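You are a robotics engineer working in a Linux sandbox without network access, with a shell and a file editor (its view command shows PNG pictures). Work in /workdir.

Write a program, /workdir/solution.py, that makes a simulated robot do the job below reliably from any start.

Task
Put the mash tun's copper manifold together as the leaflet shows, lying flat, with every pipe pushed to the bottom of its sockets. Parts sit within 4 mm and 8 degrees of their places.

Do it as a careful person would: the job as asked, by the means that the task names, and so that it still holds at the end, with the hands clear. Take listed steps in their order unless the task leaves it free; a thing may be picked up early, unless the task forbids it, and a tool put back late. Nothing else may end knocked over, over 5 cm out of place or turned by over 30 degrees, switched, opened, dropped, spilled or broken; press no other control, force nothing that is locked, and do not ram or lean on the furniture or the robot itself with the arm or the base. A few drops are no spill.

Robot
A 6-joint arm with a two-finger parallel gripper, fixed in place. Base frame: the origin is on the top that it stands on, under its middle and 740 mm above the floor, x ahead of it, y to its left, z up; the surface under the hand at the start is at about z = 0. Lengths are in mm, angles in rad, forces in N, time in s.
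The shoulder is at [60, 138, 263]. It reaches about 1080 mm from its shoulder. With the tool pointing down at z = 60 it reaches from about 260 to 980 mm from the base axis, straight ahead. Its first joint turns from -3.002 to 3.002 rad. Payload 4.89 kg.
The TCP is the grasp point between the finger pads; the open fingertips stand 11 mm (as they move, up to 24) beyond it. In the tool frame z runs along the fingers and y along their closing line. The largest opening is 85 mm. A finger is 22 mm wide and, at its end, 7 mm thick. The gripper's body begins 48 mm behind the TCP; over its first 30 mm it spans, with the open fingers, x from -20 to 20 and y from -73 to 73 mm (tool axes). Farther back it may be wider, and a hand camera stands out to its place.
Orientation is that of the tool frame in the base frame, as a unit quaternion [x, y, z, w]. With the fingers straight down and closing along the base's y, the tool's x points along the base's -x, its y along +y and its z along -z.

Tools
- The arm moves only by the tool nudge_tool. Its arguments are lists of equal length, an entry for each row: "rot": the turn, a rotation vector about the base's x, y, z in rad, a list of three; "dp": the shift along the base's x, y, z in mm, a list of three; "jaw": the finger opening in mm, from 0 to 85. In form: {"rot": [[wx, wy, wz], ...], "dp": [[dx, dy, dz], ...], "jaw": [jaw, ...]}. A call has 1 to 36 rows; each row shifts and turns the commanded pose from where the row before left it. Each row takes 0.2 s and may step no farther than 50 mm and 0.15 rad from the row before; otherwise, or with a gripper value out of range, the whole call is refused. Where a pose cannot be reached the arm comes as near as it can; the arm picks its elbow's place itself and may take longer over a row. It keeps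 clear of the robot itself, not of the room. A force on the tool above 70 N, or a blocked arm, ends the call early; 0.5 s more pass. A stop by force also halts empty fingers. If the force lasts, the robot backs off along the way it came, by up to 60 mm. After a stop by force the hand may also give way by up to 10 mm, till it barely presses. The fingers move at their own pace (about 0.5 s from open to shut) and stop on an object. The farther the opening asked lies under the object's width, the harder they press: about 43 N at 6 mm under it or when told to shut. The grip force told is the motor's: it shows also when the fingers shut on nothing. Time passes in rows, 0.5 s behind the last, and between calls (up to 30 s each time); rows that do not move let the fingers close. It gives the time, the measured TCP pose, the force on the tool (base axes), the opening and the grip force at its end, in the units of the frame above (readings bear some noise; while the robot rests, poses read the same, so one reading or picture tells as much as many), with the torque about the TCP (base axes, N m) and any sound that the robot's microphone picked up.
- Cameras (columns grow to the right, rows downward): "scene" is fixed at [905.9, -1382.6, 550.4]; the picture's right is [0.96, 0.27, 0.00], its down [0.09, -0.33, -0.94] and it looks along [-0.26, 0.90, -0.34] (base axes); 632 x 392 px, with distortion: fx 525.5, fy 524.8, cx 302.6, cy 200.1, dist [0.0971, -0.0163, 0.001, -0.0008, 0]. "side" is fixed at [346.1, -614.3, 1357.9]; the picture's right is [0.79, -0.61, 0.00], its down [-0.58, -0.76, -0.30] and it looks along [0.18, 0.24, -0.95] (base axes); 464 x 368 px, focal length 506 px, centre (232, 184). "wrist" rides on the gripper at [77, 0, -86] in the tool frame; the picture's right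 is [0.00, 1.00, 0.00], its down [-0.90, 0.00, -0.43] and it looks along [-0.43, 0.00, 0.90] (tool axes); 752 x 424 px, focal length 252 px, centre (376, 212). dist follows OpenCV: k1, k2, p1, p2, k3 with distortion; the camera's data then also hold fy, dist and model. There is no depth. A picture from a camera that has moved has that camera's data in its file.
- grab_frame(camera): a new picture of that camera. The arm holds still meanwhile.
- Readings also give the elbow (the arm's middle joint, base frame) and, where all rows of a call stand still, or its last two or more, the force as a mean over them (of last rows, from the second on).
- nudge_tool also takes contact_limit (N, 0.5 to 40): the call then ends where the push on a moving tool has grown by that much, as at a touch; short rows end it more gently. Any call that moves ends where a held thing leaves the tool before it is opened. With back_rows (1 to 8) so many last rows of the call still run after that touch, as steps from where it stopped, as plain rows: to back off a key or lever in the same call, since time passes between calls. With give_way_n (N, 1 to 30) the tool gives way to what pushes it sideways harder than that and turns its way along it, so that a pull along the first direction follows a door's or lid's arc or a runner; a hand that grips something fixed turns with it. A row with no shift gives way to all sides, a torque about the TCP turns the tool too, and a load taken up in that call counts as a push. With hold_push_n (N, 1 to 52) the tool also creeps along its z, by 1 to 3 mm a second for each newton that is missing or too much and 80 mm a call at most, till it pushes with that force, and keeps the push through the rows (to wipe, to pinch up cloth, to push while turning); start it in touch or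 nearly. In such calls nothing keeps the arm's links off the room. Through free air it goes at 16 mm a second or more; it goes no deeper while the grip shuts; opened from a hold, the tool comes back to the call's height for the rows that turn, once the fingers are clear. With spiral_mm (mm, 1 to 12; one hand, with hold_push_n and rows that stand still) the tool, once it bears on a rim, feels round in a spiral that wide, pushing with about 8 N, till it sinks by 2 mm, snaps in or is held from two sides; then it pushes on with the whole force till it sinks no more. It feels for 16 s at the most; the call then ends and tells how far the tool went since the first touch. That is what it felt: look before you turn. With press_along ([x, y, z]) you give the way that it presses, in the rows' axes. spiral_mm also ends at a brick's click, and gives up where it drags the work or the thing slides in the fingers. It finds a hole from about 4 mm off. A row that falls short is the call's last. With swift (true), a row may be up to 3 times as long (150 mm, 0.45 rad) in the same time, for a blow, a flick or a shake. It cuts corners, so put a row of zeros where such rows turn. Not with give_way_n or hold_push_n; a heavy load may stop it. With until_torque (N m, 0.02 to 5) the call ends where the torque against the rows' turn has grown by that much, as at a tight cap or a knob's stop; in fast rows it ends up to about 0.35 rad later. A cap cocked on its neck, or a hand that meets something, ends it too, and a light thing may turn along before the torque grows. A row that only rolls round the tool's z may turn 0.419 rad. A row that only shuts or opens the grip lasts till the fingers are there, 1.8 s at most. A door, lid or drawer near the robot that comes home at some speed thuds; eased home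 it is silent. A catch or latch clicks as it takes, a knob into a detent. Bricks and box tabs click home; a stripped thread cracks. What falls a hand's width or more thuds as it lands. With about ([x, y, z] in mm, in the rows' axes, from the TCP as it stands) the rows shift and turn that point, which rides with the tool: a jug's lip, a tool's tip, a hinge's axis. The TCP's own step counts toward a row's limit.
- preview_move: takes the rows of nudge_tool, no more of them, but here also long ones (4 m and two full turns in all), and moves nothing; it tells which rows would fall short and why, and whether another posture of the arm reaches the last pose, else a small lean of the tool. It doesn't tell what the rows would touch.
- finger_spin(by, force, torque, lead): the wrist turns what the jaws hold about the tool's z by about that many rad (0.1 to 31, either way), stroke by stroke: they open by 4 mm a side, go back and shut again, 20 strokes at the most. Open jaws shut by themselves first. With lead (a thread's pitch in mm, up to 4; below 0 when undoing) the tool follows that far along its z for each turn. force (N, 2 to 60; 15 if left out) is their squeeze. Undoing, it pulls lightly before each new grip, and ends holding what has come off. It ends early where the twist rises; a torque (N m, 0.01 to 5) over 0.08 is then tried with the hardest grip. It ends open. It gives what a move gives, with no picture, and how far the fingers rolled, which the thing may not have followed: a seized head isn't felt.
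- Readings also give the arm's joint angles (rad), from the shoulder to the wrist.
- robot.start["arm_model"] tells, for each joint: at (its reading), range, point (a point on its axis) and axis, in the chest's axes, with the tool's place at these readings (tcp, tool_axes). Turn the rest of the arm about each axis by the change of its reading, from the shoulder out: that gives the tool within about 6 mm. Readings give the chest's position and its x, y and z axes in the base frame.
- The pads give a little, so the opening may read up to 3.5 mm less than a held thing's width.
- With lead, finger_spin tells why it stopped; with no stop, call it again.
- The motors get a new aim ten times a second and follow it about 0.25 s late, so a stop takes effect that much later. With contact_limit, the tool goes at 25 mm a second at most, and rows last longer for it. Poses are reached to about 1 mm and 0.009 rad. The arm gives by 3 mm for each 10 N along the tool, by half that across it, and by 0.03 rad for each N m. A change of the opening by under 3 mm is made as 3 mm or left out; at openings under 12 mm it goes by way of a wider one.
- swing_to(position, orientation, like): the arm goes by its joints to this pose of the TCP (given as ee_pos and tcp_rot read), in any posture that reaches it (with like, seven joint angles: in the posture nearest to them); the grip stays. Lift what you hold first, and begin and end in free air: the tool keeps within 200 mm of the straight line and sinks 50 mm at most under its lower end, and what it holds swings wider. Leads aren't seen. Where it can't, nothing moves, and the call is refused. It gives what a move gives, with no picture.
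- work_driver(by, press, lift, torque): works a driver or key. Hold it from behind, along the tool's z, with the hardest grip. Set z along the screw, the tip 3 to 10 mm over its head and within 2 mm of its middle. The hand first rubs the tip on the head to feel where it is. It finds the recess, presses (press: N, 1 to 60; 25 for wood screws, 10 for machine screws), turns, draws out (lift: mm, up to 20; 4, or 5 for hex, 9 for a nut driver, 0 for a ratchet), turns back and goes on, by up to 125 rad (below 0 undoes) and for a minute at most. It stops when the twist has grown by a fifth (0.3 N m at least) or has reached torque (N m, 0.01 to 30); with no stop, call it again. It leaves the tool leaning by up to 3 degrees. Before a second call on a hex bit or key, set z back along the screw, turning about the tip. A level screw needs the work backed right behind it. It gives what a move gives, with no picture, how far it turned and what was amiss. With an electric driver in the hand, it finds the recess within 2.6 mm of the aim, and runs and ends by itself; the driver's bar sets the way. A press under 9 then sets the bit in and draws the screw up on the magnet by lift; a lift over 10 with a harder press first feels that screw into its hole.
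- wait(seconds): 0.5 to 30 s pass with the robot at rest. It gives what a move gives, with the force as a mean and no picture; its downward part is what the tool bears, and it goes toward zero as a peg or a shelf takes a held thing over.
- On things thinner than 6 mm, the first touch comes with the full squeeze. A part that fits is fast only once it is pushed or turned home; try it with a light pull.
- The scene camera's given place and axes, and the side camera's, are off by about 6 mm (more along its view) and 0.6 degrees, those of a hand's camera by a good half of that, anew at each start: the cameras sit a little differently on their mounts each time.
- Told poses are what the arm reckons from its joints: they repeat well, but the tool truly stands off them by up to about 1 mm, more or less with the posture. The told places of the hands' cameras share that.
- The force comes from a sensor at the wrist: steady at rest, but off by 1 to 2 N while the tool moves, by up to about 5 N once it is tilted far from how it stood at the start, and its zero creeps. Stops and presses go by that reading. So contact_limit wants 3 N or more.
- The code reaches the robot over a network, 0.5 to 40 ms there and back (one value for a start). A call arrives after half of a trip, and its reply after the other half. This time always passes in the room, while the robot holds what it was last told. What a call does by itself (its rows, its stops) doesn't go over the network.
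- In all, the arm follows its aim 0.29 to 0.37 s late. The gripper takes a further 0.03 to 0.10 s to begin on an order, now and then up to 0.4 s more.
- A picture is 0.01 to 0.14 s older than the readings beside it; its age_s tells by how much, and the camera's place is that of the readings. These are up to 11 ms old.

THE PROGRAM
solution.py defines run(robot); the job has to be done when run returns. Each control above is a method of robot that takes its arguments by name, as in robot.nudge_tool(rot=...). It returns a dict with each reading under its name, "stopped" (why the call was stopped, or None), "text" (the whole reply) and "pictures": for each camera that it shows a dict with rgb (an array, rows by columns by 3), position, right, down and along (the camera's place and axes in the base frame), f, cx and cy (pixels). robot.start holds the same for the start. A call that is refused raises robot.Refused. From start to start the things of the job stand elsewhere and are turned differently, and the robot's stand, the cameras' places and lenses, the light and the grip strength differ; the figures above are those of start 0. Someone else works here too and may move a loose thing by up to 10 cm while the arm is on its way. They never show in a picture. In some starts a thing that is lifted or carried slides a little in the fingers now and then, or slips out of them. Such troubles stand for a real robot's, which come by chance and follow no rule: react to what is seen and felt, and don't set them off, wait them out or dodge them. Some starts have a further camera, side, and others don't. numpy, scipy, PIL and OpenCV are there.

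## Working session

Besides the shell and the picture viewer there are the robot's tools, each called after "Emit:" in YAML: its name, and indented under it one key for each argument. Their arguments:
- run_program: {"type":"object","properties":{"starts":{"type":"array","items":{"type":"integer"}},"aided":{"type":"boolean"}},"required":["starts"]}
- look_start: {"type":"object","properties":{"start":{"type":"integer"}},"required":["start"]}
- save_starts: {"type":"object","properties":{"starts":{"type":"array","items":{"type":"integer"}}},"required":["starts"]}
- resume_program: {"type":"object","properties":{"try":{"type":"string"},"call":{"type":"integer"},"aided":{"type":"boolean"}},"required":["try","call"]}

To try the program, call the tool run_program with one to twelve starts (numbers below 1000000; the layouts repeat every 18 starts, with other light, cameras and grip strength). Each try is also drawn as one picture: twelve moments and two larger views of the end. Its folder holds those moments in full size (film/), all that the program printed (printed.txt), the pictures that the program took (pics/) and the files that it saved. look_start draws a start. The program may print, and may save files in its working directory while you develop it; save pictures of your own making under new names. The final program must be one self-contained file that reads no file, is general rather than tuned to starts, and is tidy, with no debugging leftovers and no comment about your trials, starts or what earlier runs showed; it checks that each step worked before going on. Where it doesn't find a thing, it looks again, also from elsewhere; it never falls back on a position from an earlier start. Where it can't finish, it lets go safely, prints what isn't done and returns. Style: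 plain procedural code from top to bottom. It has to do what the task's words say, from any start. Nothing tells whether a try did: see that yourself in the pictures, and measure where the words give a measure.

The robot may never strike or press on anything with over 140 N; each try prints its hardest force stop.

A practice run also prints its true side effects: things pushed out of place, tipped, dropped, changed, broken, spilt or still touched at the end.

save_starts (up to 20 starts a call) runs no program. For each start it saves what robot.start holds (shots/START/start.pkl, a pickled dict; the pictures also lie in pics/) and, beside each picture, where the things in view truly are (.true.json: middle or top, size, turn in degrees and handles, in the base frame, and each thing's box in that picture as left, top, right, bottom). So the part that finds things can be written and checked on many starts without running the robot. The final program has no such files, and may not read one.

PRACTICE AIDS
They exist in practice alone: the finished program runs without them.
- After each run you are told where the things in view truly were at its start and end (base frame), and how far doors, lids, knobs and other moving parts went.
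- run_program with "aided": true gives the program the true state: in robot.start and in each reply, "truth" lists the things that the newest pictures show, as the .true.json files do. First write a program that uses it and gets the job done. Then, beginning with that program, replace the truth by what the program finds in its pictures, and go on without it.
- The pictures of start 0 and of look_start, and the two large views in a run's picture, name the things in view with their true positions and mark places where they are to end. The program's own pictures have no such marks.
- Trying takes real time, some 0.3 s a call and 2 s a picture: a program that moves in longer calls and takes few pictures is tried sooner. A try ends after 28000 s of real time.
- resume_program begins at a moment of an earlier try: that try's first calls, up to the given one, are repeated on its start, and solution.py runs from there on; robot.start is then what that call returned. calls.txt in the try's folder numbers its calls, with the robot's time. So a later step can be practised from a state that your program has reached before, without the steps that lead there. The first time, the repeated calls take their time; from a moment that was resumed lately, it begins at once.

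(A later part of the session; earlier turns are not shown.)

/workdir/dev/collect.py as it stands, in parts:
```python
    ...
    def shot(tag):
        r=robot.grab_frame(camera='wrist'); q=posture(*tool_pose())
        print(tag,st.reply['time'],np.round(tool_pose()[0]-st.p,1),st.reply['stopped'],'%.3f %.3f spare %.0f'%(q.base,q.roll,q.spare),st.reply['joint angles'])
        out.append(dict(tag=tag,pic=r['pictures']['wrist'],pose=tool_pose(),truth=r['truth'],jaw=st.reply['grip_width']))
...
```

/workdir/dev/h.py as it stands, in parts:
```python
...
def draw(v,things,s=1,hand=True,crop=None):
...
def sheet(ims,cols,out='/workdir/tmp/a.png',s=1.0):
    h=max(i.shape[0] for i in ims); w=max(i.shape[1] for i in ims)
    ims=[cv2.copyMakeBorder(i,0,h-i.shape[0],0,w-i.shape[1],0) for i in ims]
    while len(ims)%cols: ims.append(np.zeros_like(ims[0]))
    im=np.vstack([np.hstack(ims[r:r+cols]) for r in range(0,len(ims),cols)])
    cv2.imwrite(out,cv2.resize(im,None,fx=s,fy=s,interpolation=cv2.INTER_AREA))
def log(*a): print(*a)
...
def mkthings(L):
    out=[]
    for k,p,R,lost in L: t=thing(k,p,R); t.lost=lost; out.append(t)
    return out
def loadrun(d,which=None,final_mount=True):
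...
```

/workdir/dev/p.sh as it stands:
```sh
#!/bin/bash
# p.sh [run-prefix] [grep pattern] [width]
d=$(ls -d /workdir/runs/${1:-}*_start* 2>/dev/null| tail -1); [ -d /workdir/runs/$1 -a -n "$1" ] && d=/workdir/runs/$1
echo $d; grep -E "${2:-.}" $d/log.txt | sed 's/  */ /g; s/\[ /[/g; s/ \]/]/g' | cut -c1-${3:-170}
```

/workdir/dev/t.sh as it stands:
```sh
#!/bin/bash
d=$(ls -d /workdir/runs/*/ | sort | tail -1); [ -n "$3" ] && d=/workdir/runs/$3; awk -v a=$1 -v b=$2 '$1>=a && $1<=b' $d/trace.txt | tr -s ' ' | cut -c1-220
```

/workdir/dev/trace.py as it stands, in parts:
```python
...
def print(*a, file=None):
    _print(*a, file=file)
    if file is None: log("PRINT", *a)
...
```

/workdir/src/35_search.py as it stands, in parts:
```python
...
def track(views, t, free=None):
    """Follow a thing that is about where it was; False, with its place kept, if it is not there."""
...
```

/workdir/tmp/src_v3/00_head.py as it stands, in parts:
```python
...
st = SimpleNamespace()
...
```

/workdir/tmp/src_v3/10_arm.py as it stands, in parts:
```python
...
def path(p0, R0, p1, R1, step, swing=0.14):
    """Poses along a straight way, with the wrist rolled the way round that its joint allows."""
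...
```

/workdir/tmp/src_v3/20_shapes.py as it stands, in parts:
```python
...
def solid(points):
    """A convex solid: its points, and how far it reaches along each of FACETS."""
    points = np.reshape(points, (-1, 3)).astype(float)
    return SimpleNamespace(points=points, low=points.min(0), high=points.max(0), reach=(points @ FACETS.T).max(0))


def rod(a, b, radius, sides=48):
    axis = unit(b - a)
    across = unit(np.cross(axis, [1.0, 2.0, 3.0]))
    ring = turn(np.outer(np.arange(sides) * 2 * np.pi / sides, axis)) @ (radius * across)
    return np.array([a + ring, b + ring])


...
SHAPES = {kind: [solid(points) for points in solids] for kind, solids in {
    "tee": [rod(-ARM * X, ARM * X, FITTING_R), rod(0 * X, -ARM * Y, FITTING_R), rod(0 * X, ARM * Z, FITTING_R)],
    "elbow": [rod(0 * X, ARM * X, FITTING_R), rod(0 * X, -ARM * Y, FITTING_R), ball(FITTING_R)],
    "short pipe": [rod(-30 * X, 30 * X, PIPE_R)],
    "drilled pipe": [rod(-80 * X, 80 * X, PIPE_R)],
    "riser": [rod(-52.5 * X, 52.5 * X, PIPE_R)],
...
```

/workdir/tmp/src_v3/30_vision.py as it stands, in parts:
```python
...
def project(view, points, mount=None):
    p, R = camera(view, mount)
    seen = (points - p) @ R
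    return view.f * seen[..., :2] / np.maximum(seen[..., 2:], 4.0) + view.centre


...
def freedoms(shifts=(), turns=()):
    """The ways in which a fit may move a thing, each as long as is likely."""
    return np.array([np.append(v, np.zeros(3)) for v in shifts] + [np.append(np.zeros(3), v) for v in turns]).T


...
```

View /workdir/tmp/a.png

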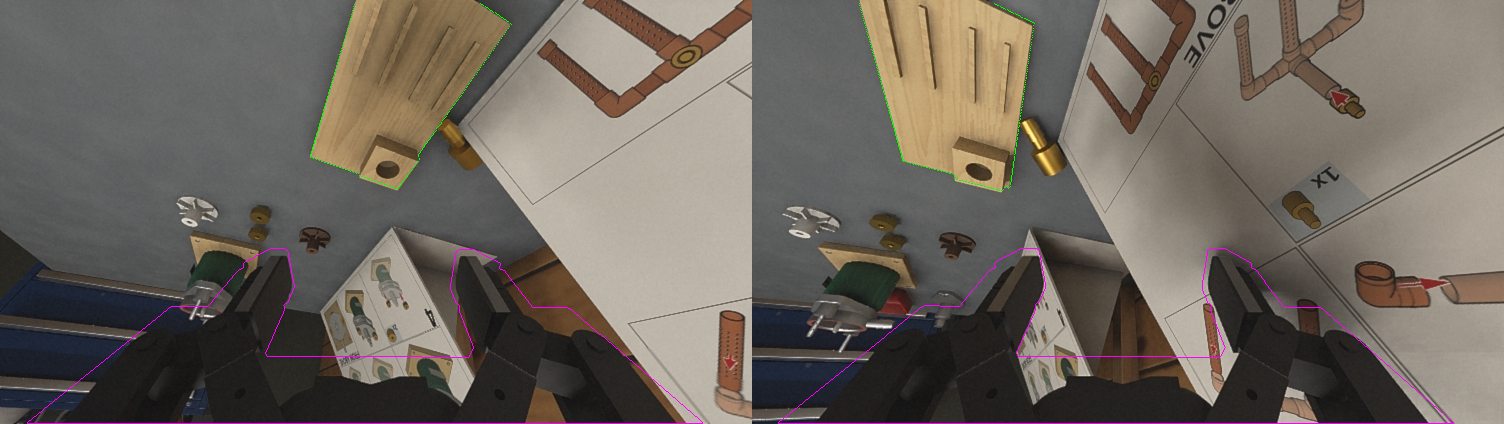

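```bash
cd /workdir; grep -h "hose" runs/02*/log.txt | grep -E "found again|see hose" | grep -vE "t0( |$)" | cut -c1-170 | head; echo; dev/p.sh 028_start46 "." 170 | sed -n '/stop/,$p' | grep -vE "over tee|hold 0.[89]" | head -48
```

```text
1037.6 #728/175 found again hose [ 207.8 -141.2   22.6]-84.6 z/pitch 22.6 -25 score 0.77 true[ 208.5 -141.3   23. ] y-111 t67
1042.8 #730/176 see hose [ 208.1 -141.9   22.6]-85.2 0.99/0.81/-0.6 true[ 208.5 -141.3   23. ] y-111 t67 lean 16 cost 5.5
1062.5 #758/184 found again hose [ 369.2 -140.5   12.3]173.1 z/pitch 12.3 11 score 0.79 true[ 369.5 -141.    12. ] y65 t102
1065.8 #760/185 see hose [ 368.9 -140.2   12.3]173.5 0.91/0.59/-0.5 true[ 369.5 -141.    12. ] y65 t102 lean 1 cost 0.7
1085.5 #773/187 see hose [ 202.2 -234.7   13. ]-123.3 0.83/0.88/-0.2 true[ 202.6 -235.8   12. ] y122 t102 lean 45 cost 10.5
439.6 #329/72 found again hose [447.4 112.2  13. ]68.9 pitch 0 up 1.00 score 0.60 true[452.2 110.1  12. ] y-62 t102

 40.1 #25/8 STOP stopped in row 1: the force on the tool chang
 43.5 #29/9 tee tee[93.4 -37.8 13.]89.3 0.90/0.96/0.3 true[93.4 -38. 13.5] y89 t0
 46.1 #31/10 see short[405.1 13.3 17.]0.1 0.98/0.94/0.0 true[404.5 12.9 17.] y90 t90 lean 0 cost -2.1
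 57.6 #37/11 hold 1.00/0.95/-0.0 [0.5 0.6 -0.2] [0. 1.4 0.]
 57.6 #37/11 base tee[94.2 -38.3 13.]89.2 0.77/0.89/0.3 true[93.4 -38. 13.5] y89 t0
 63.6 #44/12 base tee[94.2 -38.5 13.]89.4 0.88/0.88/0.3 true[93.4 -38. 13.5] y89 t0
 66.4 #48/13 push gap 12.43 F [-0.6 -0.5 -0.5] tee[94.2 -36.8 13.]89.3 0.86/0.84/0.2 true[93.4 -36.6 13.5] y89 t0 true[92.7 -91.2 13.] y166 t90
 67.8 #50/14 push gap 0.09 F [0. -0.1 0.] tee[94.1 -34.3 13.]89.5 0.83/0.87/0.2 true[94.1 -34.6 13.5] y90 t0 true[93.4 -76.3 13.] y169 t90
 74.8 #55/15 see short[405. 62.9 17.]-0.0 1.00/0.95/-0.1 true[405.2 63.1 17.] y90 t90 lean 0 cost -1.8
 85.9 #61/16 base tee[94. -34.4 13.]89.7 0.85/0.96/0.2+ true[94.1 -34.6 13.5] y90 t0
 92.4 #68/17 hold 1.00/0.97/0.2 [0.7 -0.1 -0.] [-0. 0. -0.1]
 92.4 #68/17 base tee[93.8 -34.6 13.]89.6 0.92/0.96/0.3 true[94.1 -34.6 13.5] y90 t0
 95.2 #72/18 push gap 10.54 F [-0.7 0.7 0.] tee[93.7 -34.4 13.]89.7 0.92/0.92/0.3 true[93.3 -33.9 13.5] y90 t0 true[93.3 18.4 13.] y-179 t91
 96.6 #74/19 push gap 0.18 F [-0.6 0.8 -0.3] tee[93.4 -36.8 13.]90.5 0.90/0.96/0.3 true[93.3 -36.7 13.5] y90 t0 true[93.4 5.7 13.] y-178 t91
105.8 #79/20 see elbow[213.6 -128.3 13.]97.1 0.89/0.95/-0.0 true[212.6 -128.9 13.] y97 t0 lean 0 cost -1.6
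115.1 #85/21 hold 0.79/0.95/-0.2 [-0.7 0.5 -0.1] [-0.2 1.2 -0.]
115.1 #85/21 base short[94.5 -80.1 11.8]-88.9 0.98/0.94/-0.0 true[94.1 -78.4 12.] y122 t92
121.0 #92/22 base short[94.5 -79.8 11.8]-89.1 0.99/0.94/-0.1 true[94.1 -78.4 12.] y122 t92
123.8 #96/23 push gap 12.29 F [-0.6 -1.9 3.6] tee[94.3 -36.8 13.]90.4 0.86/0.90/0.2 true[93.3 -36.7 13.5] y90 t0 true[94.9 -133. 13.1] y90 t1
125.2 #98/24 push gap 0.22 F [-0.6 -2.4 2.9] tee[94.7 -34.2 13.]88.6 0.86/0.96/-0.1 true[94.1 -34.6 13.5] y90 t0 true[93.4 -118.8 13.1] y90 t0
133.2 #103/25 see elbow[585.5 3.8 13.]51.3 0.95/0.93/-0.2 true[584.2 3.8 13.] y51 t0 lean 40 cost 10.3
152.7 #112/26 STOP stopped in row 1: the force on the tool chang
160.1 #117/27 see elbow[200. -235.4 13.]-129.7 0.94/0.91/-0.3 true[200.1 -235. 13.] y-129 t0 lean 0 cost -2.4
172.6 #123/28 base short[93.9 8. 11.8]89.3 1.00/0.91/0.1 true[94.1 7.8 12.] y-176 t92
174.9 #125/28 STOP stopped in row 1: the force on the tool chang
179.8 #130/29 base short[93.8 7.8 11.8]89.5 1.00/0.92/0.2 true[94.1 7.8 12.] y-176 t92
182.7 #134/30 push gap 11.13 F [-0.8 0.7 0.4] tee[93.9 -34.8 13.]90.1 0.87/0.90/0.4 true[94.1 -34.6 13.5] y90 t0 true[93.4 61. 13.] y1 t0
184.0 #136/31 push gap 0.31 F [-0.6 1.5 1.4] tee[94.1 -38.3 13.]90.2 0.92/0.96/0.1 true[94.1 -37.4 13.5] y90 t0 true[93.4 46.8 13.] y1 t0
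191.9 #140/32 see drill[49.4 0.3 17.]90.0 0.99/0.96/0.1 true[48.8 0.7 17.] y0 t90 lean 0 cost 1.1
201.9 #145/32 SLIP drill[166.4 -30.5 71.4]147.6 after 4.0 s stopped in row 12: the held thing left the tool; the commanded pose is now the measured one
201.9 #145/32 PRINT Setback: the drilled pipe slipped out of the fingers
221.3 #159/38 examined drill[192.4 34.1 16.]135.0 0.93 drill[195.1 36.3 11.]135.6
221.3 #159/38 found again drill[195.1 36.3 11.]135.6 pitch 0 up 1.00 score 0.93 true[194.5 36.1 11.] y46 t90
227.2 #161/39 see drill[194.8 36.9 11.]135.6 0.91/0.88/-0.4 true[194.5 36.1 11.] y46 t90 lean 0 cost 2.8
241.5 #169/40 STOP stopped in row 1: the force on the tool chang
247.6 #174/41 see drill[-0.9 0.8 17.]90.0 0.99/0.96/0.1 true[-0.7 0.7 17.] y0 t90 lean 0 cost -2.3
259.5 #180/42 base tee[94. -37.9 13.]89.9 0.85/0.96/0.5 true[93.3 -38.1 13.5] y90 t0
261.9 #182/42 STOP stopped in row 1: the force on the tool chang
266.6 #187/43 base tee[94. -37.9 13.]89.9 0.85/0.96/0.4 true[93.3 -38.1 13.5] y90 t0
270.3 #191/44 entered 12.39 tee[92.2 -37.7 13.]90.4 0.93/0.96/0.5 true[91.9 -38.1 13.5] y90 t0
272.9 #192/44 pressed -0.39 F [5.4 0.6 -0.5] true[85.6 -37.4 13.5] y90 t0 true[176.8 -38.1 13.] y-90 t90
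280.4 #197/45 see drill[-50.8 0.5 17.]90.0 1.00/0.96/-0.1 true[-51.6 0.7 17.] y0 t90 lean 0 cost -1.8
291.7 #203/46 base elbow[89.6 -122.2 13.]94.9 0.92/0.95/-0.1 true[89.2 -123. 13.1] y95 t0
298.2 #210/47 base elbow[89.8 -122.3 13.]94.5 0.92/0.95/0.1 true[89.1 -122.9 13.1] y95 t0
301.9 #214/48 entered 12.52 elbow[89. -122.3 13.]93.7 0.95/0.95/0.1 true[89. -122.8 13.1] y94 t0
304.1 #215/48 pressed -0.04 F [0.7 -0.6 -0.4] true[86.2 -122.8 13.1] y90 t0 true[177.5 -122.3 13.] y-90 t90
310.6 #220/49 see drill[200.4 -233.7 11.]-129.6 0.97/0.90/-0.3 true[200.2 -234. 11.] y140 t90 lean 0 cost -2.0
321.1 #226/50 base elbow[90.2 47. 13.]-5.0 0.83/0.93/-0.1+ true[89.1 46.7 13.] y-5 t0
```

```bash
cd /workdir; dev/p.sh 028_start46 "." 150 | awk '$1>340 && $1<607' | grep -vE "over tee|STOP|deviations" | grep -vE "hold (0.9|1.0)"; dev/t.sh 434 448 028_start46 | cut -c1-130
```

```text
348.2 #249/56 see stop [49.9 -120.8 19.]89.5 0.96/0.88/0.5 true[49.5 -121.6 19.] y0 t90 lean 0 cost 1.2
369.6 #262/58 see stop [200.4 -235.4 13.]-130.7 0.96/0.89/-0.2 true[200.2 -235.4 13.] y140 t90 lean 0 cost -2.5
379.4 #268/59 base drill[178.4 -38.1 11.8]0.1 0.97/0.94/-0.1 true[178.2 -38.1 12.] y-90 t89
385.8 #275/60 base drill[178.2 -38.1 11.8]0.2 0.98/0.93/-0.1 true[178.2 -38.1 12.] y-90 t89
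391.1 #279/60 pressed -0.63 F [3.3 0.8 2.7] true[85.6 -37.4 13.5] y90 t0 true[249.6 -38.8 13.] y90 t90
399.1 #284/61 see stop [0.1 -120.5 19.]88.8 0.99/0.96/0.1 true[-0.7 -120.9 19.] y0 t90 lean 0 cost -1.9
404.3 #287/61 missed 0.59 16.60
407.7 #291/62 see stop [0.1 -120.5 19.]88.8 unseen true[-50.2 -120.9 19.] y0 t90 lean 0 cost 1.5
415.0 #297/65 examined stop [-29.2 -59.6 18.]159.0 0.86 stop [-30.2 -58.8 20.4]156.0
415.0 #297/65 found again stop [-30.2 -58.8 20.4]156.0 pitch 11 up 0.98 score 0.86 true[-30.4 -58.7 22.] y-180 t106
417.8 #299/66 see stop [-29.8 -58.8 20.4]157.1 0.99/0.96/0.3 true[-30.4 -58.7 22.] y-180 t106 lean 0 cost -3.2
427.6 #305/67 base drill[178. -122.5 11.8]0.3 0.97/0.94/0.0 true[177.5 -122.3 12.] y-90 t89
433.6 #312/68 hold 0.85/0.87/-0.1 [1.6 0.2 -0.] [-0. -0. -0.]
433.6 #312/68 base drill[178.4 -122.6 11.8]0.3 0.99/0.93/-0.1 true[177.5 -122.3 12.] y-90 t89
440.3 #318/69 base drill[178. -123.2 11.8]0.3 0.99/0.93/-0.2 true[177.5 -123.7 12.] y-90 t89
446.1 #325/70 base drill[178.1 -123. 11.8]0.3 0.99/0.93/-0.2 true[177.5 -123.7 12.] y-90 t89
452.8 #331/71 base drill[178.4 -123.2 11.8]0.1 0.98/0.94/-0.1 true[177.5 -123.7 12.] y-90 t89
458.6 #338/72 hold 0.78/0.81/-0.3 [0.9 -0.3 0.] [-0. -0. 0.]
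458.6 #338/72 base drill[177.9 -123.2 11.8]0.1 0.99/0.93/-0.1 true[177.5 -123.7 12.] y-90 t89
463.2 #342/72 PRINT Setback: the stop end will not go onto the drilled pipe
488.1 #360/79 examined stop [198.6 -231.9 18.]-165.0 0.90 stop [200.6 -233.4 13.]110.6
488.1 #360/79 found again stop [200.6 -233.4 13.]-69.4 pitch 0 up 1.00 score 0.90 true[200.2 -232.6 13.] y-160 t90
492.0 #362/80 see stop [-49.8 -120.2 19.]90.6 0.96/0.95/-0.0 true[-50.2 -120.9 19.] y0 t90 lean 0 cost -2.8
502.9 #368/81 base drill[178.1 -123.5 11.8]-0.1 0.99/0.93/-0.2 true[177.5 -123.7 12.] y-90 t89
509.9 #375/82 base drill[177.9 -123.4 11.8]-0.1 1.00/0.93/-0.1 true[177.5 -123.7 12.] y-90 t89
515.2 #379/82 pressed -0.58 F [0.5 -0.5 0.3] true[85.4 -122.1 13.1] y89 t0 true[249.7 -123.7 13.] y90 t90
522.7 #384/83 see stop [200.3 -233.3 13.]-70.0 1.00/0.90/-0.2 true[200.2 -232.6 13.] y-160 t90 lean 0 cost -2.3
533.9 #390/84 base drill[178.5 47.1 11.8]-179.9 0.98/0.92/-0.4 true[177.5 47.4 12.] y90 t91
539.8 #397/85 base drill[178.5 47.2 11.8]-179.8 0.99/0.92/-0.5 true[177.5 47.4 12.] y90 t91
545.3 #401/85 pressed -0.72 F [1.7 0.3 -0.5] true[85.5 47.4 13.] y0 t0 true[250.3 46.8 13.] y90 t90
560.7 #412/89 see riser[497.5 62.4 58.5]45.0 0.99/0.86/-0.4 true[496.4 62.4 59.] y0 t0 lean 15 cost 3.3
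570.8 #418/90 base tee[86.1 -38.1 13.]90.2 0.96/0.94/0.0 true[85.6 -37.4 13.5] y90 t0
575.1 #421/90 lowered gap -0.35 F [-1.6 -1.1 1.4] riser[86.6 -38.1 77.2]-1.4
581.4 #426/91 see hose [361.7 -145.6 26.]45.0 0.74/0.85/-0.1 true[361.4 -144.8 26.] y81 t0 lean 0 cost 0.4
590.8 #432/92 hold 0.78/0.91/-0.0+ [1.4 0.6 0.7] [0. 4.1 0.]
590.8 #432/92 base riser[86.8 -37.8 77.5]0.0 1.00/0.90/0.0 true[85.6 -37.4 78.] y-45 t0
594.0 #434/92 lowered gap 16.49 F [-1.2 -0.1 0.] hose [87.5 -38. 154.5]-179.6
596.3 #437/93 hold 0.81/0.86/-0.1+ [-1.1 -0. 1.6] [0. -7.5 -0.]
596.3 #437/93 base riser[86.7 -37.6 77.5]0.0 1.00/0.91/0.0 true[85.6 -37.4 78.] y-46 t0
599.5 #439/93 lowered gap 17.45 F [-0.6 0.8 1.1] hose [87.1 -37.8 155.4]56.5
601.8 #442/94 hold 0.76/0.85/0.0 [0.2 -0.2 0.] [0. 0.1 0.]
601.8 #442/94 base riser[85.8 -38.7 77.5]0.0 0.92/0.84/0.3 true[85.6 -37.4 78.] y-46 t0
606.1 #445/94 lowered gap 6.66 F [-0.6 -0.9 -0.8] hose [87.4 -39.4 144.7]67.4
434 594.0 1 dp [ -0. 0.1 -10.8] -> [ 87.7 -39.4 158. ] h-60 l4 F [-1.2 -0.1 0. ] jaw 17/25.9 g43 {'contact_limit': 5} stopped in r
435 595.0 2 dp [ 0. 0. 13.5] -> [ 87.1 -39.7 171.3] h-60 l4 F [-1.2 0.2 0.2] jaw 17/25.9 g43 
436 596.3 3 dp [ 27.5 -47.5 0.1] -> [114.9 -86.6 171.3] h-60 l4 F [-0.7 0.8 -0.7] jaw 17/25.9 g43 
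437 look 93
438 598.3 6 dp [-27.9 48.3 -6.5] -> [ 86.6 -38.6 165.4] h-60 l4 F [-0.9 0.4 0.1] jaw 17/25.9 g43 
439 599.5 1 dp [ 0. 0. -11.1] -> [ 87.1 -38.6 160.4] h-60 l4 F [-0.6 0.8 1.1] jaw 17/25.9 g43 {'contact_limit': 5} stopped in row 
440 600.5 2 dp [ 0. 0. 12.6] -> [ 86.9 -38.6 173.3] h-60 l4 F [-0.1 -0.1 -1.2] jaw 17/25.9 g43 
441 601.8 3 dp [ 27.5 -47.6 -0.1] -> [114. -86. 173.] h-60 l4 F [-0.4 0.6 -0.4] jaw 17/25.9 g43 
442 look 94
443 603.8 6 dp [-27.1 44.7 -8. ] -> [ 86.5 -41.7 165.4] h-60 l4 F [-0. 0.6 -0.2] jaw 17/25.9 g43 
444 604.9 1 dp [ 0.1 0.1 -11.1] -> [ 87. -41.8 154.2] h-60 l4 F [-0.8 -0.1 0.5] jaw 17/25.9 g42 {'contact_limit': 5} 
445 606.1 1 dp [ -1. 1.7 -17. ] -> [ 87.6 -40.4 149.6] h-60 l3 F [-0.6 -0.9 -0.8] jaw 17/25.9 g43 {'contact_limit': 6} stopped in 
446 607.3 3 dp [ 0. 0. 23.3] -> [ 86.9 -41.5 174.5] h-60 l4 F [-0.4 -0.6 -1.2] jaw 17/25.9 g43 
447 608.6 3 dp [ 26.7 -46.2 -0.4] -> [113.2 -87.2 172.8] h-60 l4 F [-0.8 0.6 0.2] jaw 17/25.9 g43 
448 look 95
```

```bash
cd /workdir; grep -h -B1 -A0 "base riser" runs/02[4-8]*/log.txt | grep hold | cut -c1-120; cat > tmp/t38.py <<'E'
exec(open('/workdir/dev/h.py').read())
views,D=loadrun('028_start46',which=[91,92,93,94,125,126])
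ims=[]
for v in views:
    st.things=mkthings(v.shot['things']); t=[t for t in st.things if t.kind=='hose tail'][0]
    x,y=project(v,t.p).astype(int); ims.append(draw(v,[t],s=3,crop=(x-80,y-70,x+80,y+70)))
    print([ (x['centre'],x['tilt']) for x in v.shot['truth'] if x['name']=='hose tail'],t.p,np.degrees(np.arccos(-t.R[2,0])))
sheet(ims,3)
E
python3 tmp/t38.py
```

```text
466.1 #339/64   hold 0.73 [ 0.  -0.2  0.6] [-0.1 -0.6 -0. ]
640.8 #468/96   hold 0.75 [2.3 0.2 1.9] [ 0.1 -3.1 -0. ]
525.8 #363/69   hold 0.84/0.92/-0.1 [-0.   0.9  1.4] [0.1 0.1 0. ]
642.9 #441/94   hold 0.83/0.95/0.1 [ 0.6  0.7 -0.4] [ 0.  -1.2 -0. ]
546.6 #384/74   hold 0.76/0.93/0.1 [ 1.   0.5 -0. ] [ 0.2 -1.2 -0. ]
824.0 #529/105   hold 0.82/0.94/0.1 [-0.2  0.4  0. ] [ 0.1 -0.3 -0. ]
456.0 #319/64   hold 0.79/0.95/0.2 [ 0.7  1.1 -0.6] [ 0.1 -2.   0. ]
473.9 #343/71   hold 0.86/0.95/0.0+ [0.2 0.2 0.1] [-0.  -0.5  0. ]
561.6 #403/83   hold 0.79/0.89/-0.0 [0.2 1.3 0.9] [ 0.2  0.2 -0. ]
552.0 #412/93   hold 0.77/0.95/0.1 [0.1 0.8 0.3] [ 0.1 -0.5 -0. ]
591.9 #396/81   hold 0.77/0.92/0.1 [ 0.8  0.1 -0.1] [ 0.2 -1.5 -0. ]
590.8 #432/92   hold 0.78/0.91/-0.0+ [1.4 0.6 0.7] [0.  4.1 0. ]
596.3 #437/93   hold 0.81/0.86/-0.1+ [-1.1 -0.   1.6] [ 0.  -7.5 -0. ]
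601.8 #442/94   hold 0.76/0.85/0.0 [ 0.2 -0.2  0. ] [0.  0.1 0. ]
750.8 #541/125   hold 0.80/0.90/0.0+ [2.  0.6 0.2] [0.1 4.3 0. ]
756.2 #546/126   hold 0.86/0.93/-0.0 [-2.5  0.  -0.4] [ 0.1 -1.3  0. ]
505.6 #358/73   hold 0.91/0.89/-0.2 [-1.4  1.   1.3] [0.1 0.7 0. ]
448.7 #329/70   hold 0.83/0.94/0.1 [0.3 1.  0.8] [ 0.  -0.8 -0. ]
507.1 #367/77   hold 0.79/0.94/0.0 [-0.4 -0.3  0.3] [ 0.1 -0.6 -0. ]
[([674.0, -467.0, 26.0], 0)] [ 672.15 -470.31   26.  ] 0.0
[([541.0, -250.0, 167.0], 0)] [ 541.17 -250.17  167.4 ] 0.1459828985835041
[([540.0, -253.0, 169.0], 5)] [ 541.76 -250.4   167.78] 0.28623436418700066
[([540.0, -252.0, 171.0], 11)] [ 541.37 -249.83  168.04] 0.11798194043974415
[([541.0, -250.0, 168.0], 0)] [ 540.97 -250.54  167.3 ] 0.2605835019160576
[([540.0, -252.0, 169.0], 0)] [ 541.27 -250.38  168.17] 0.21807002766151218
```

View /workdir/tmp/a.png

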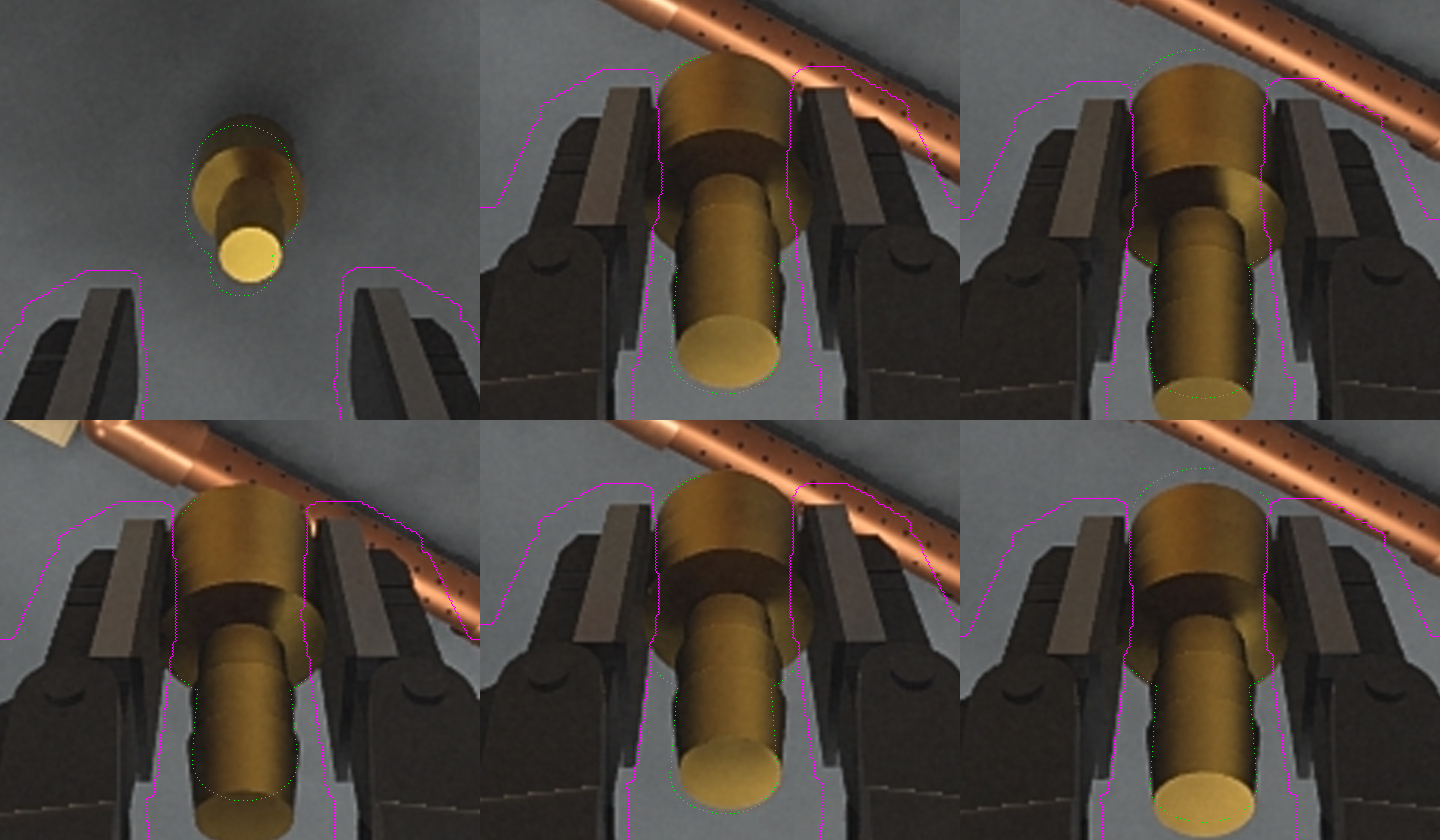

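```bash
cd /workdir; cat > tmp/t39.py <<'E'
exec(open('/workdir/dev/h.py').read())
import re,os
cases=[]
for d in sorted(glob.glob('/workdir/runs/02[4-8]*_start*')):
    if not os.path.exists(d+'/log.pkl'): continue
    L=open(d+'/log.txt').read()
    ns=[int(n) for n in re.findall(r'#\d+/(\d+) base riser',L)]+[int(n) for n in re.findall(r'#\d+/(\d+) see hose',L)]
    if not ns: continue
    views,D=loadrun(d.split('/')[-1],which=ns)
    for v in views:
        tr=[x for x in v.shot['truth'] or [] if x['name']=='hose tail']
        if tr and tr[0]['tilt']==0: cases.append((d[-11:],v,st.mount.copy(),st.board,tr[0]))
def variant(tip,bulge,at,neck,top,k):
    SHAPES['hose tail']=[solid(rod(top*X,26*X,13)),solid(np.array([rod(-26*X,0*X,tip)[0],rod(at*X,0*X,bulge)[0],rod(-5*X,0*X,neck)[1]]))]
    res=[[],[]]
    for d,v,m,b,tr in cases:
        st.mount=m; st.things=mkthings(v.shot['things']); st.board=b; t=[t for t in st.things if t.kind=='hose tail'][0]
        if not hasattr(v,'w'):
            rgb=v.rgb.astype(np.float32); s=rgb[::4,::4].reshape(-1,3); grey=s[(np.ptp(s,axis=1)<0.3*s.max(1))&(s.max(1)>45)]
            bench=np.median(grey/grey.mean(1,keepdims=True),axis=0)*np.median(grey.mean(1))
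            r,g,bl=cv2.split(cv2.GaussianBlur(rgb*(100/bench).astype(np.float32),(0,0),0.6)); v.w=(r-bl,r-1.45*g+0.45*bl,(r+g+bl)/3)
        warm,red,light=v.w; v.edges['brass']=70*(warm-k*np.maximum(red-0.12*warm,0))/(light+15)
        p0,R0=t.p,t.R; R=v.tool[1]; held=t.p[2]>100
        ok=track([v],t,freedoms([3*R[:,0],0.4*R[:,1],2*R[:,2]],[0.08*R[:,1],0.004*R[:,0]]) if held else None)
        sc=float(t.seen.split('/')[0]) if ok else 0
        mouth=t.p+26*t.R[:,0]-(np.array(tr['centre'])-26*Z)
        res[held*1].append((sc,np.degrees(np.arccos(min(1,-t.R[2,0]))),np.linalg.norm(mouth[:2]),mouth@R[:,0],mouth[2]))
    print((tip,bulge,at,neck,top,k),*['n%d score %.2f min %.2f tilt %.1f max %.1f err %.1f max %.1f dx %.1f dz %.1f |'%(len(r),r[:,0].mean(),r[:,0].min(),r[:,1].mean(),r[:,1].max(),r[:,2].mean(),r[:,2].max(),r[:,3].mean(),r[:,4].mean()) for r in map(np.array,res)],flush=True)
variant(6.3,6.3,-14,6.3,0,0)
variant(6.3,6.3,-14,6.3,0,3)
variant(5.6,7,-14,5.6,0,3)
variant(5.6,6.6,-14,5.6,0,3)
variant(5.6,7,-10,5.6,0,3)
variant(5.6,7,-14,5.6,2,3)
variant(5.6,7,-14,5.6,4,3)
variant(5.3,7,-17,5.6,2,3)
variant(5.6,7,-14,5.6,2,2)
E
python3 tmp/t39.py
```

```text
(6.3, 6.3, -14, 6.3, 0, 0) n23 score 0.79 min 0.66 tilt 0.0 max 0.0 err 0.9 max 1.9 dx -0.4 dz 0.0 | n14 score 0.82 min 0.76 tilt 1.3 max 4.3 err 1.3 max 3.5 dx -0.0 dz -0.4 |
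(6.3, 6.3, -14, 6.3, 0, 3) n23 score 0.76 min 0.62 tilt 0.0 max 0.0 err 1.0 max 2.2 dx -0.5 dz 0.0 | n14 score 0.80 min 0.74 tilt 0.5 max 1.5 err 1.2 max 1.7 dx -0.9 dz -1.0 |
(5.6, 7, -14, 5.6, 0, 3) n23 score 0.70 min 0.54 tilt 0.0 max 0.0 err 1.1 max 2.2 dx -0.6 dz 0.0 | n14 score 0.84 min 0.71 tilt 1.9 max 13.1 err 1.0 max 3.4 dx -0.5 dz 0.5 |
(5.6, 6.6, -14, 5.6, 0, 3) n23 score 0.69 min 0.54 tilt 0.0 max 0.0 err 1.1 max 2.4 dx -0.6 dz 0.0 | n14 score 0.84 min 0.75 tilt 1.7 max 3.0 err 0.9 max 1.4 dx -0.2 dz 1.0 |
(5.6, 7, -10, 5.6, 0, 3) n23 score 0.69 min 0.55 tilt 0.0 max 0.0 err 1.1 max 2.2 dx -0.6 dz 0.0 | n14 score 0.81 min 0.71 tilt 1.7 max 3.0 err 0.9 max 1.3 dx -0.2 dz 1.1 |
(5.6, 7, -14, 5.6, 2, 3) n23 score 0.79 min 0.67 tilt 0.0 max 0.0 err 1.0 max 2.0 dx -0.6 dz 0.0 | n14 score 0.86 min 0.73 tilt 0.8 max 1.9 err 1.0 max 1.7 dx -0.5 dz -0.1 |
(5.6, 7, -14, 5.6, 4, 3) n23 score 0.83 min 0.68 tilt 0.0 max 0.0 err 1.2 max 2.5 dx -0.9 dz 0.0 | n14 score 0.91 min 0.76 tilt 1.9 max 3.9 err 0.8 max 1.3 dx -0.2 dz 1.2 |
(5.3, 7, -17, 5.6, 2, 3) n23 score 0.78 min 0.66 tilt 0.0 max 0.0 err 1.0 max 2.1 dx -0.6 dz 0.0 | n14 score 0.82 min 0.70 tilt 1.3 max 3.8 err 0.9 max 1.7 dx -0.4 dz -0.3 |
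(5.6, 7, -14, 5.6, 2, 2) n23 score 0.80 min 0.66 tilt 0.0 max 0.0 err 1.0 max 2.0 dx -0.6 dz 0.0 | n14 score 0.89 min 0.83 tilt 0.9 max 2.9 err 0.9 max 1.7 dx -0.4 dz -0.1 |
```

```bash
cd /workdir; python3 - <<'E'
s=open('tmp/t39.py').read()
s=s[:s.index('variant(6.3,6.3,-14,6.3,0,0)')]
s=s.replace("solid(rod(top*X,26*X,13))","solid(np.vstack([rod(top*X,26*X,13),rod((top-4)*X,26*X,6)[:1]]))")
s+='''
for a in [(5.6,7,-14,5.6,3,2),(5.8,7,-14,5.6,3,2),(6,7,-14,5.6,3,2),(6,7,-14,5.6,4,2),(5.8,6.8,-14,5.6,4,2),(6,7,-17,5.6,4,2),(6,7,-14,6,3.5,2),(6,7,-12,5,3.5,2),(6,7,-14,5.6,4,1.2),(6,7,-14,5.6,5,2)]: variant(*a)
'''
open('tmp/t39b.py','w').write(s)
E
python3 tmp/t39b.py
```

```text
(5.6, 7, -14, 5.6, 3, 2) n23 score 0.82 min 0.66 tilt 0.0 max 0.0 err 1.1 max 2.3 dx -0.7 dz 0.0 | n14 score 0.93 min 0.78 tilt 0.7 max 1.6 err 0.9 max 1.4 dx -0.3 dz 0.3 |
(5.8, 7, -14, 5.6, 3, 2) n23 score 0.83 min 0.68 tilt 0.0 max 0.0 err 1.0 max 2.3 dx -0.7 dz 0.0 | n14 score 0.94 min 0.82 tilt 0.8 max 2.0 err 0.9 max 1.4 dx -0.4 dz 0.1 |
(6, 7, -14, 5.6, 3, 2) n23 score 0.86 min 0.68 tilt 0.0 max 0.0 err 1.0 max 2.3 dx -0.7 dz 0.0 | n14 score 0.94 min 0.83 tilt 0.8 max 1.8 err 1.0 max 1.5 dx -0.6 dz -0.2 |
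(6, 7, -14, 5.6, 4, 2) n23 score 0.86 min 0.75 tilt 0.0 max 0.0 err 1.1 max 2.5 dx -0.8 dz 0.0 | n14 score 0.89 min 0.75 tilt 1.2 max 2.7 err 0.9 max 1.5 dx -0.5 dz 0.1 |
(5.8, 6.8, -14, 5.6, 4, 2) n23 score 0.84 min 0.67 tilt 0.0 max 0.0 err 1.1 max 2.7 dx -0.8 dz 0.0 | n14 score 0.94 min 0.85 tilt 2.2 max 4.0 err 0.8 max 1.3 dx -0.2 dz 1.2 |
(6, 7, -17, 5.6, 4, 2) n23 score 0.86 min 0.75 tilt 0.0 max 0.0 err 1.0 max 2.4 dx -0.7 dz 0.0 | n14 score 0.88 min 0.76 tilt 0.7 max 1.6 err 1.0 max 1.7 dx -0.6 dz -0.2 |
(6, 7, -14, 6, 3.5, 2) n23 score 0.86 min 0.71 tilt 0.0 max 0.0 err 1.0 max 2.6 dx -0.7 dz 0.0 | n14 score 0.93 min 0.81 tilt 1.1 max 2.7 err 0.9 max 1.4 dx -0.6 dz 0.1 |
(6, 7, -12, 5, 3.5, 2) n23 score 0.86 min 0.72 tilt 0.0 max 0.0 err 1.0 max 2.5 dx -0.7 dz 0.0 | n14 score 0.93 min 0.79 tilt 1.3 max 3.0 err 0.9 max 1.4 dx -0.5 dz 0.3 |
(6, 7, -14, 5.6, 4, 1.2) n23 score 0.87 min 0.76 tilt 0.0 max 0.0 err 1.1 max 2.5 dx -0.8 dz 0.0 | n14 score 0.90 min 0.78 tilt 0.9 max 2.4 err 0.9 max 1.5 dx -0.5 dz 0.0 |
(6, 7, -14, 5.6, 5, 2) n23 score 0.85 min 0.73 tilt 0.0 max 0.0 err 1.1 max 2.5 dx -0.8 dz 0.0 | n14 score 0.84 min 0.74 tilt 0.6 max 1.3 err 1.0 max 1.7 dx -0.6 dz -0.4 |
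```

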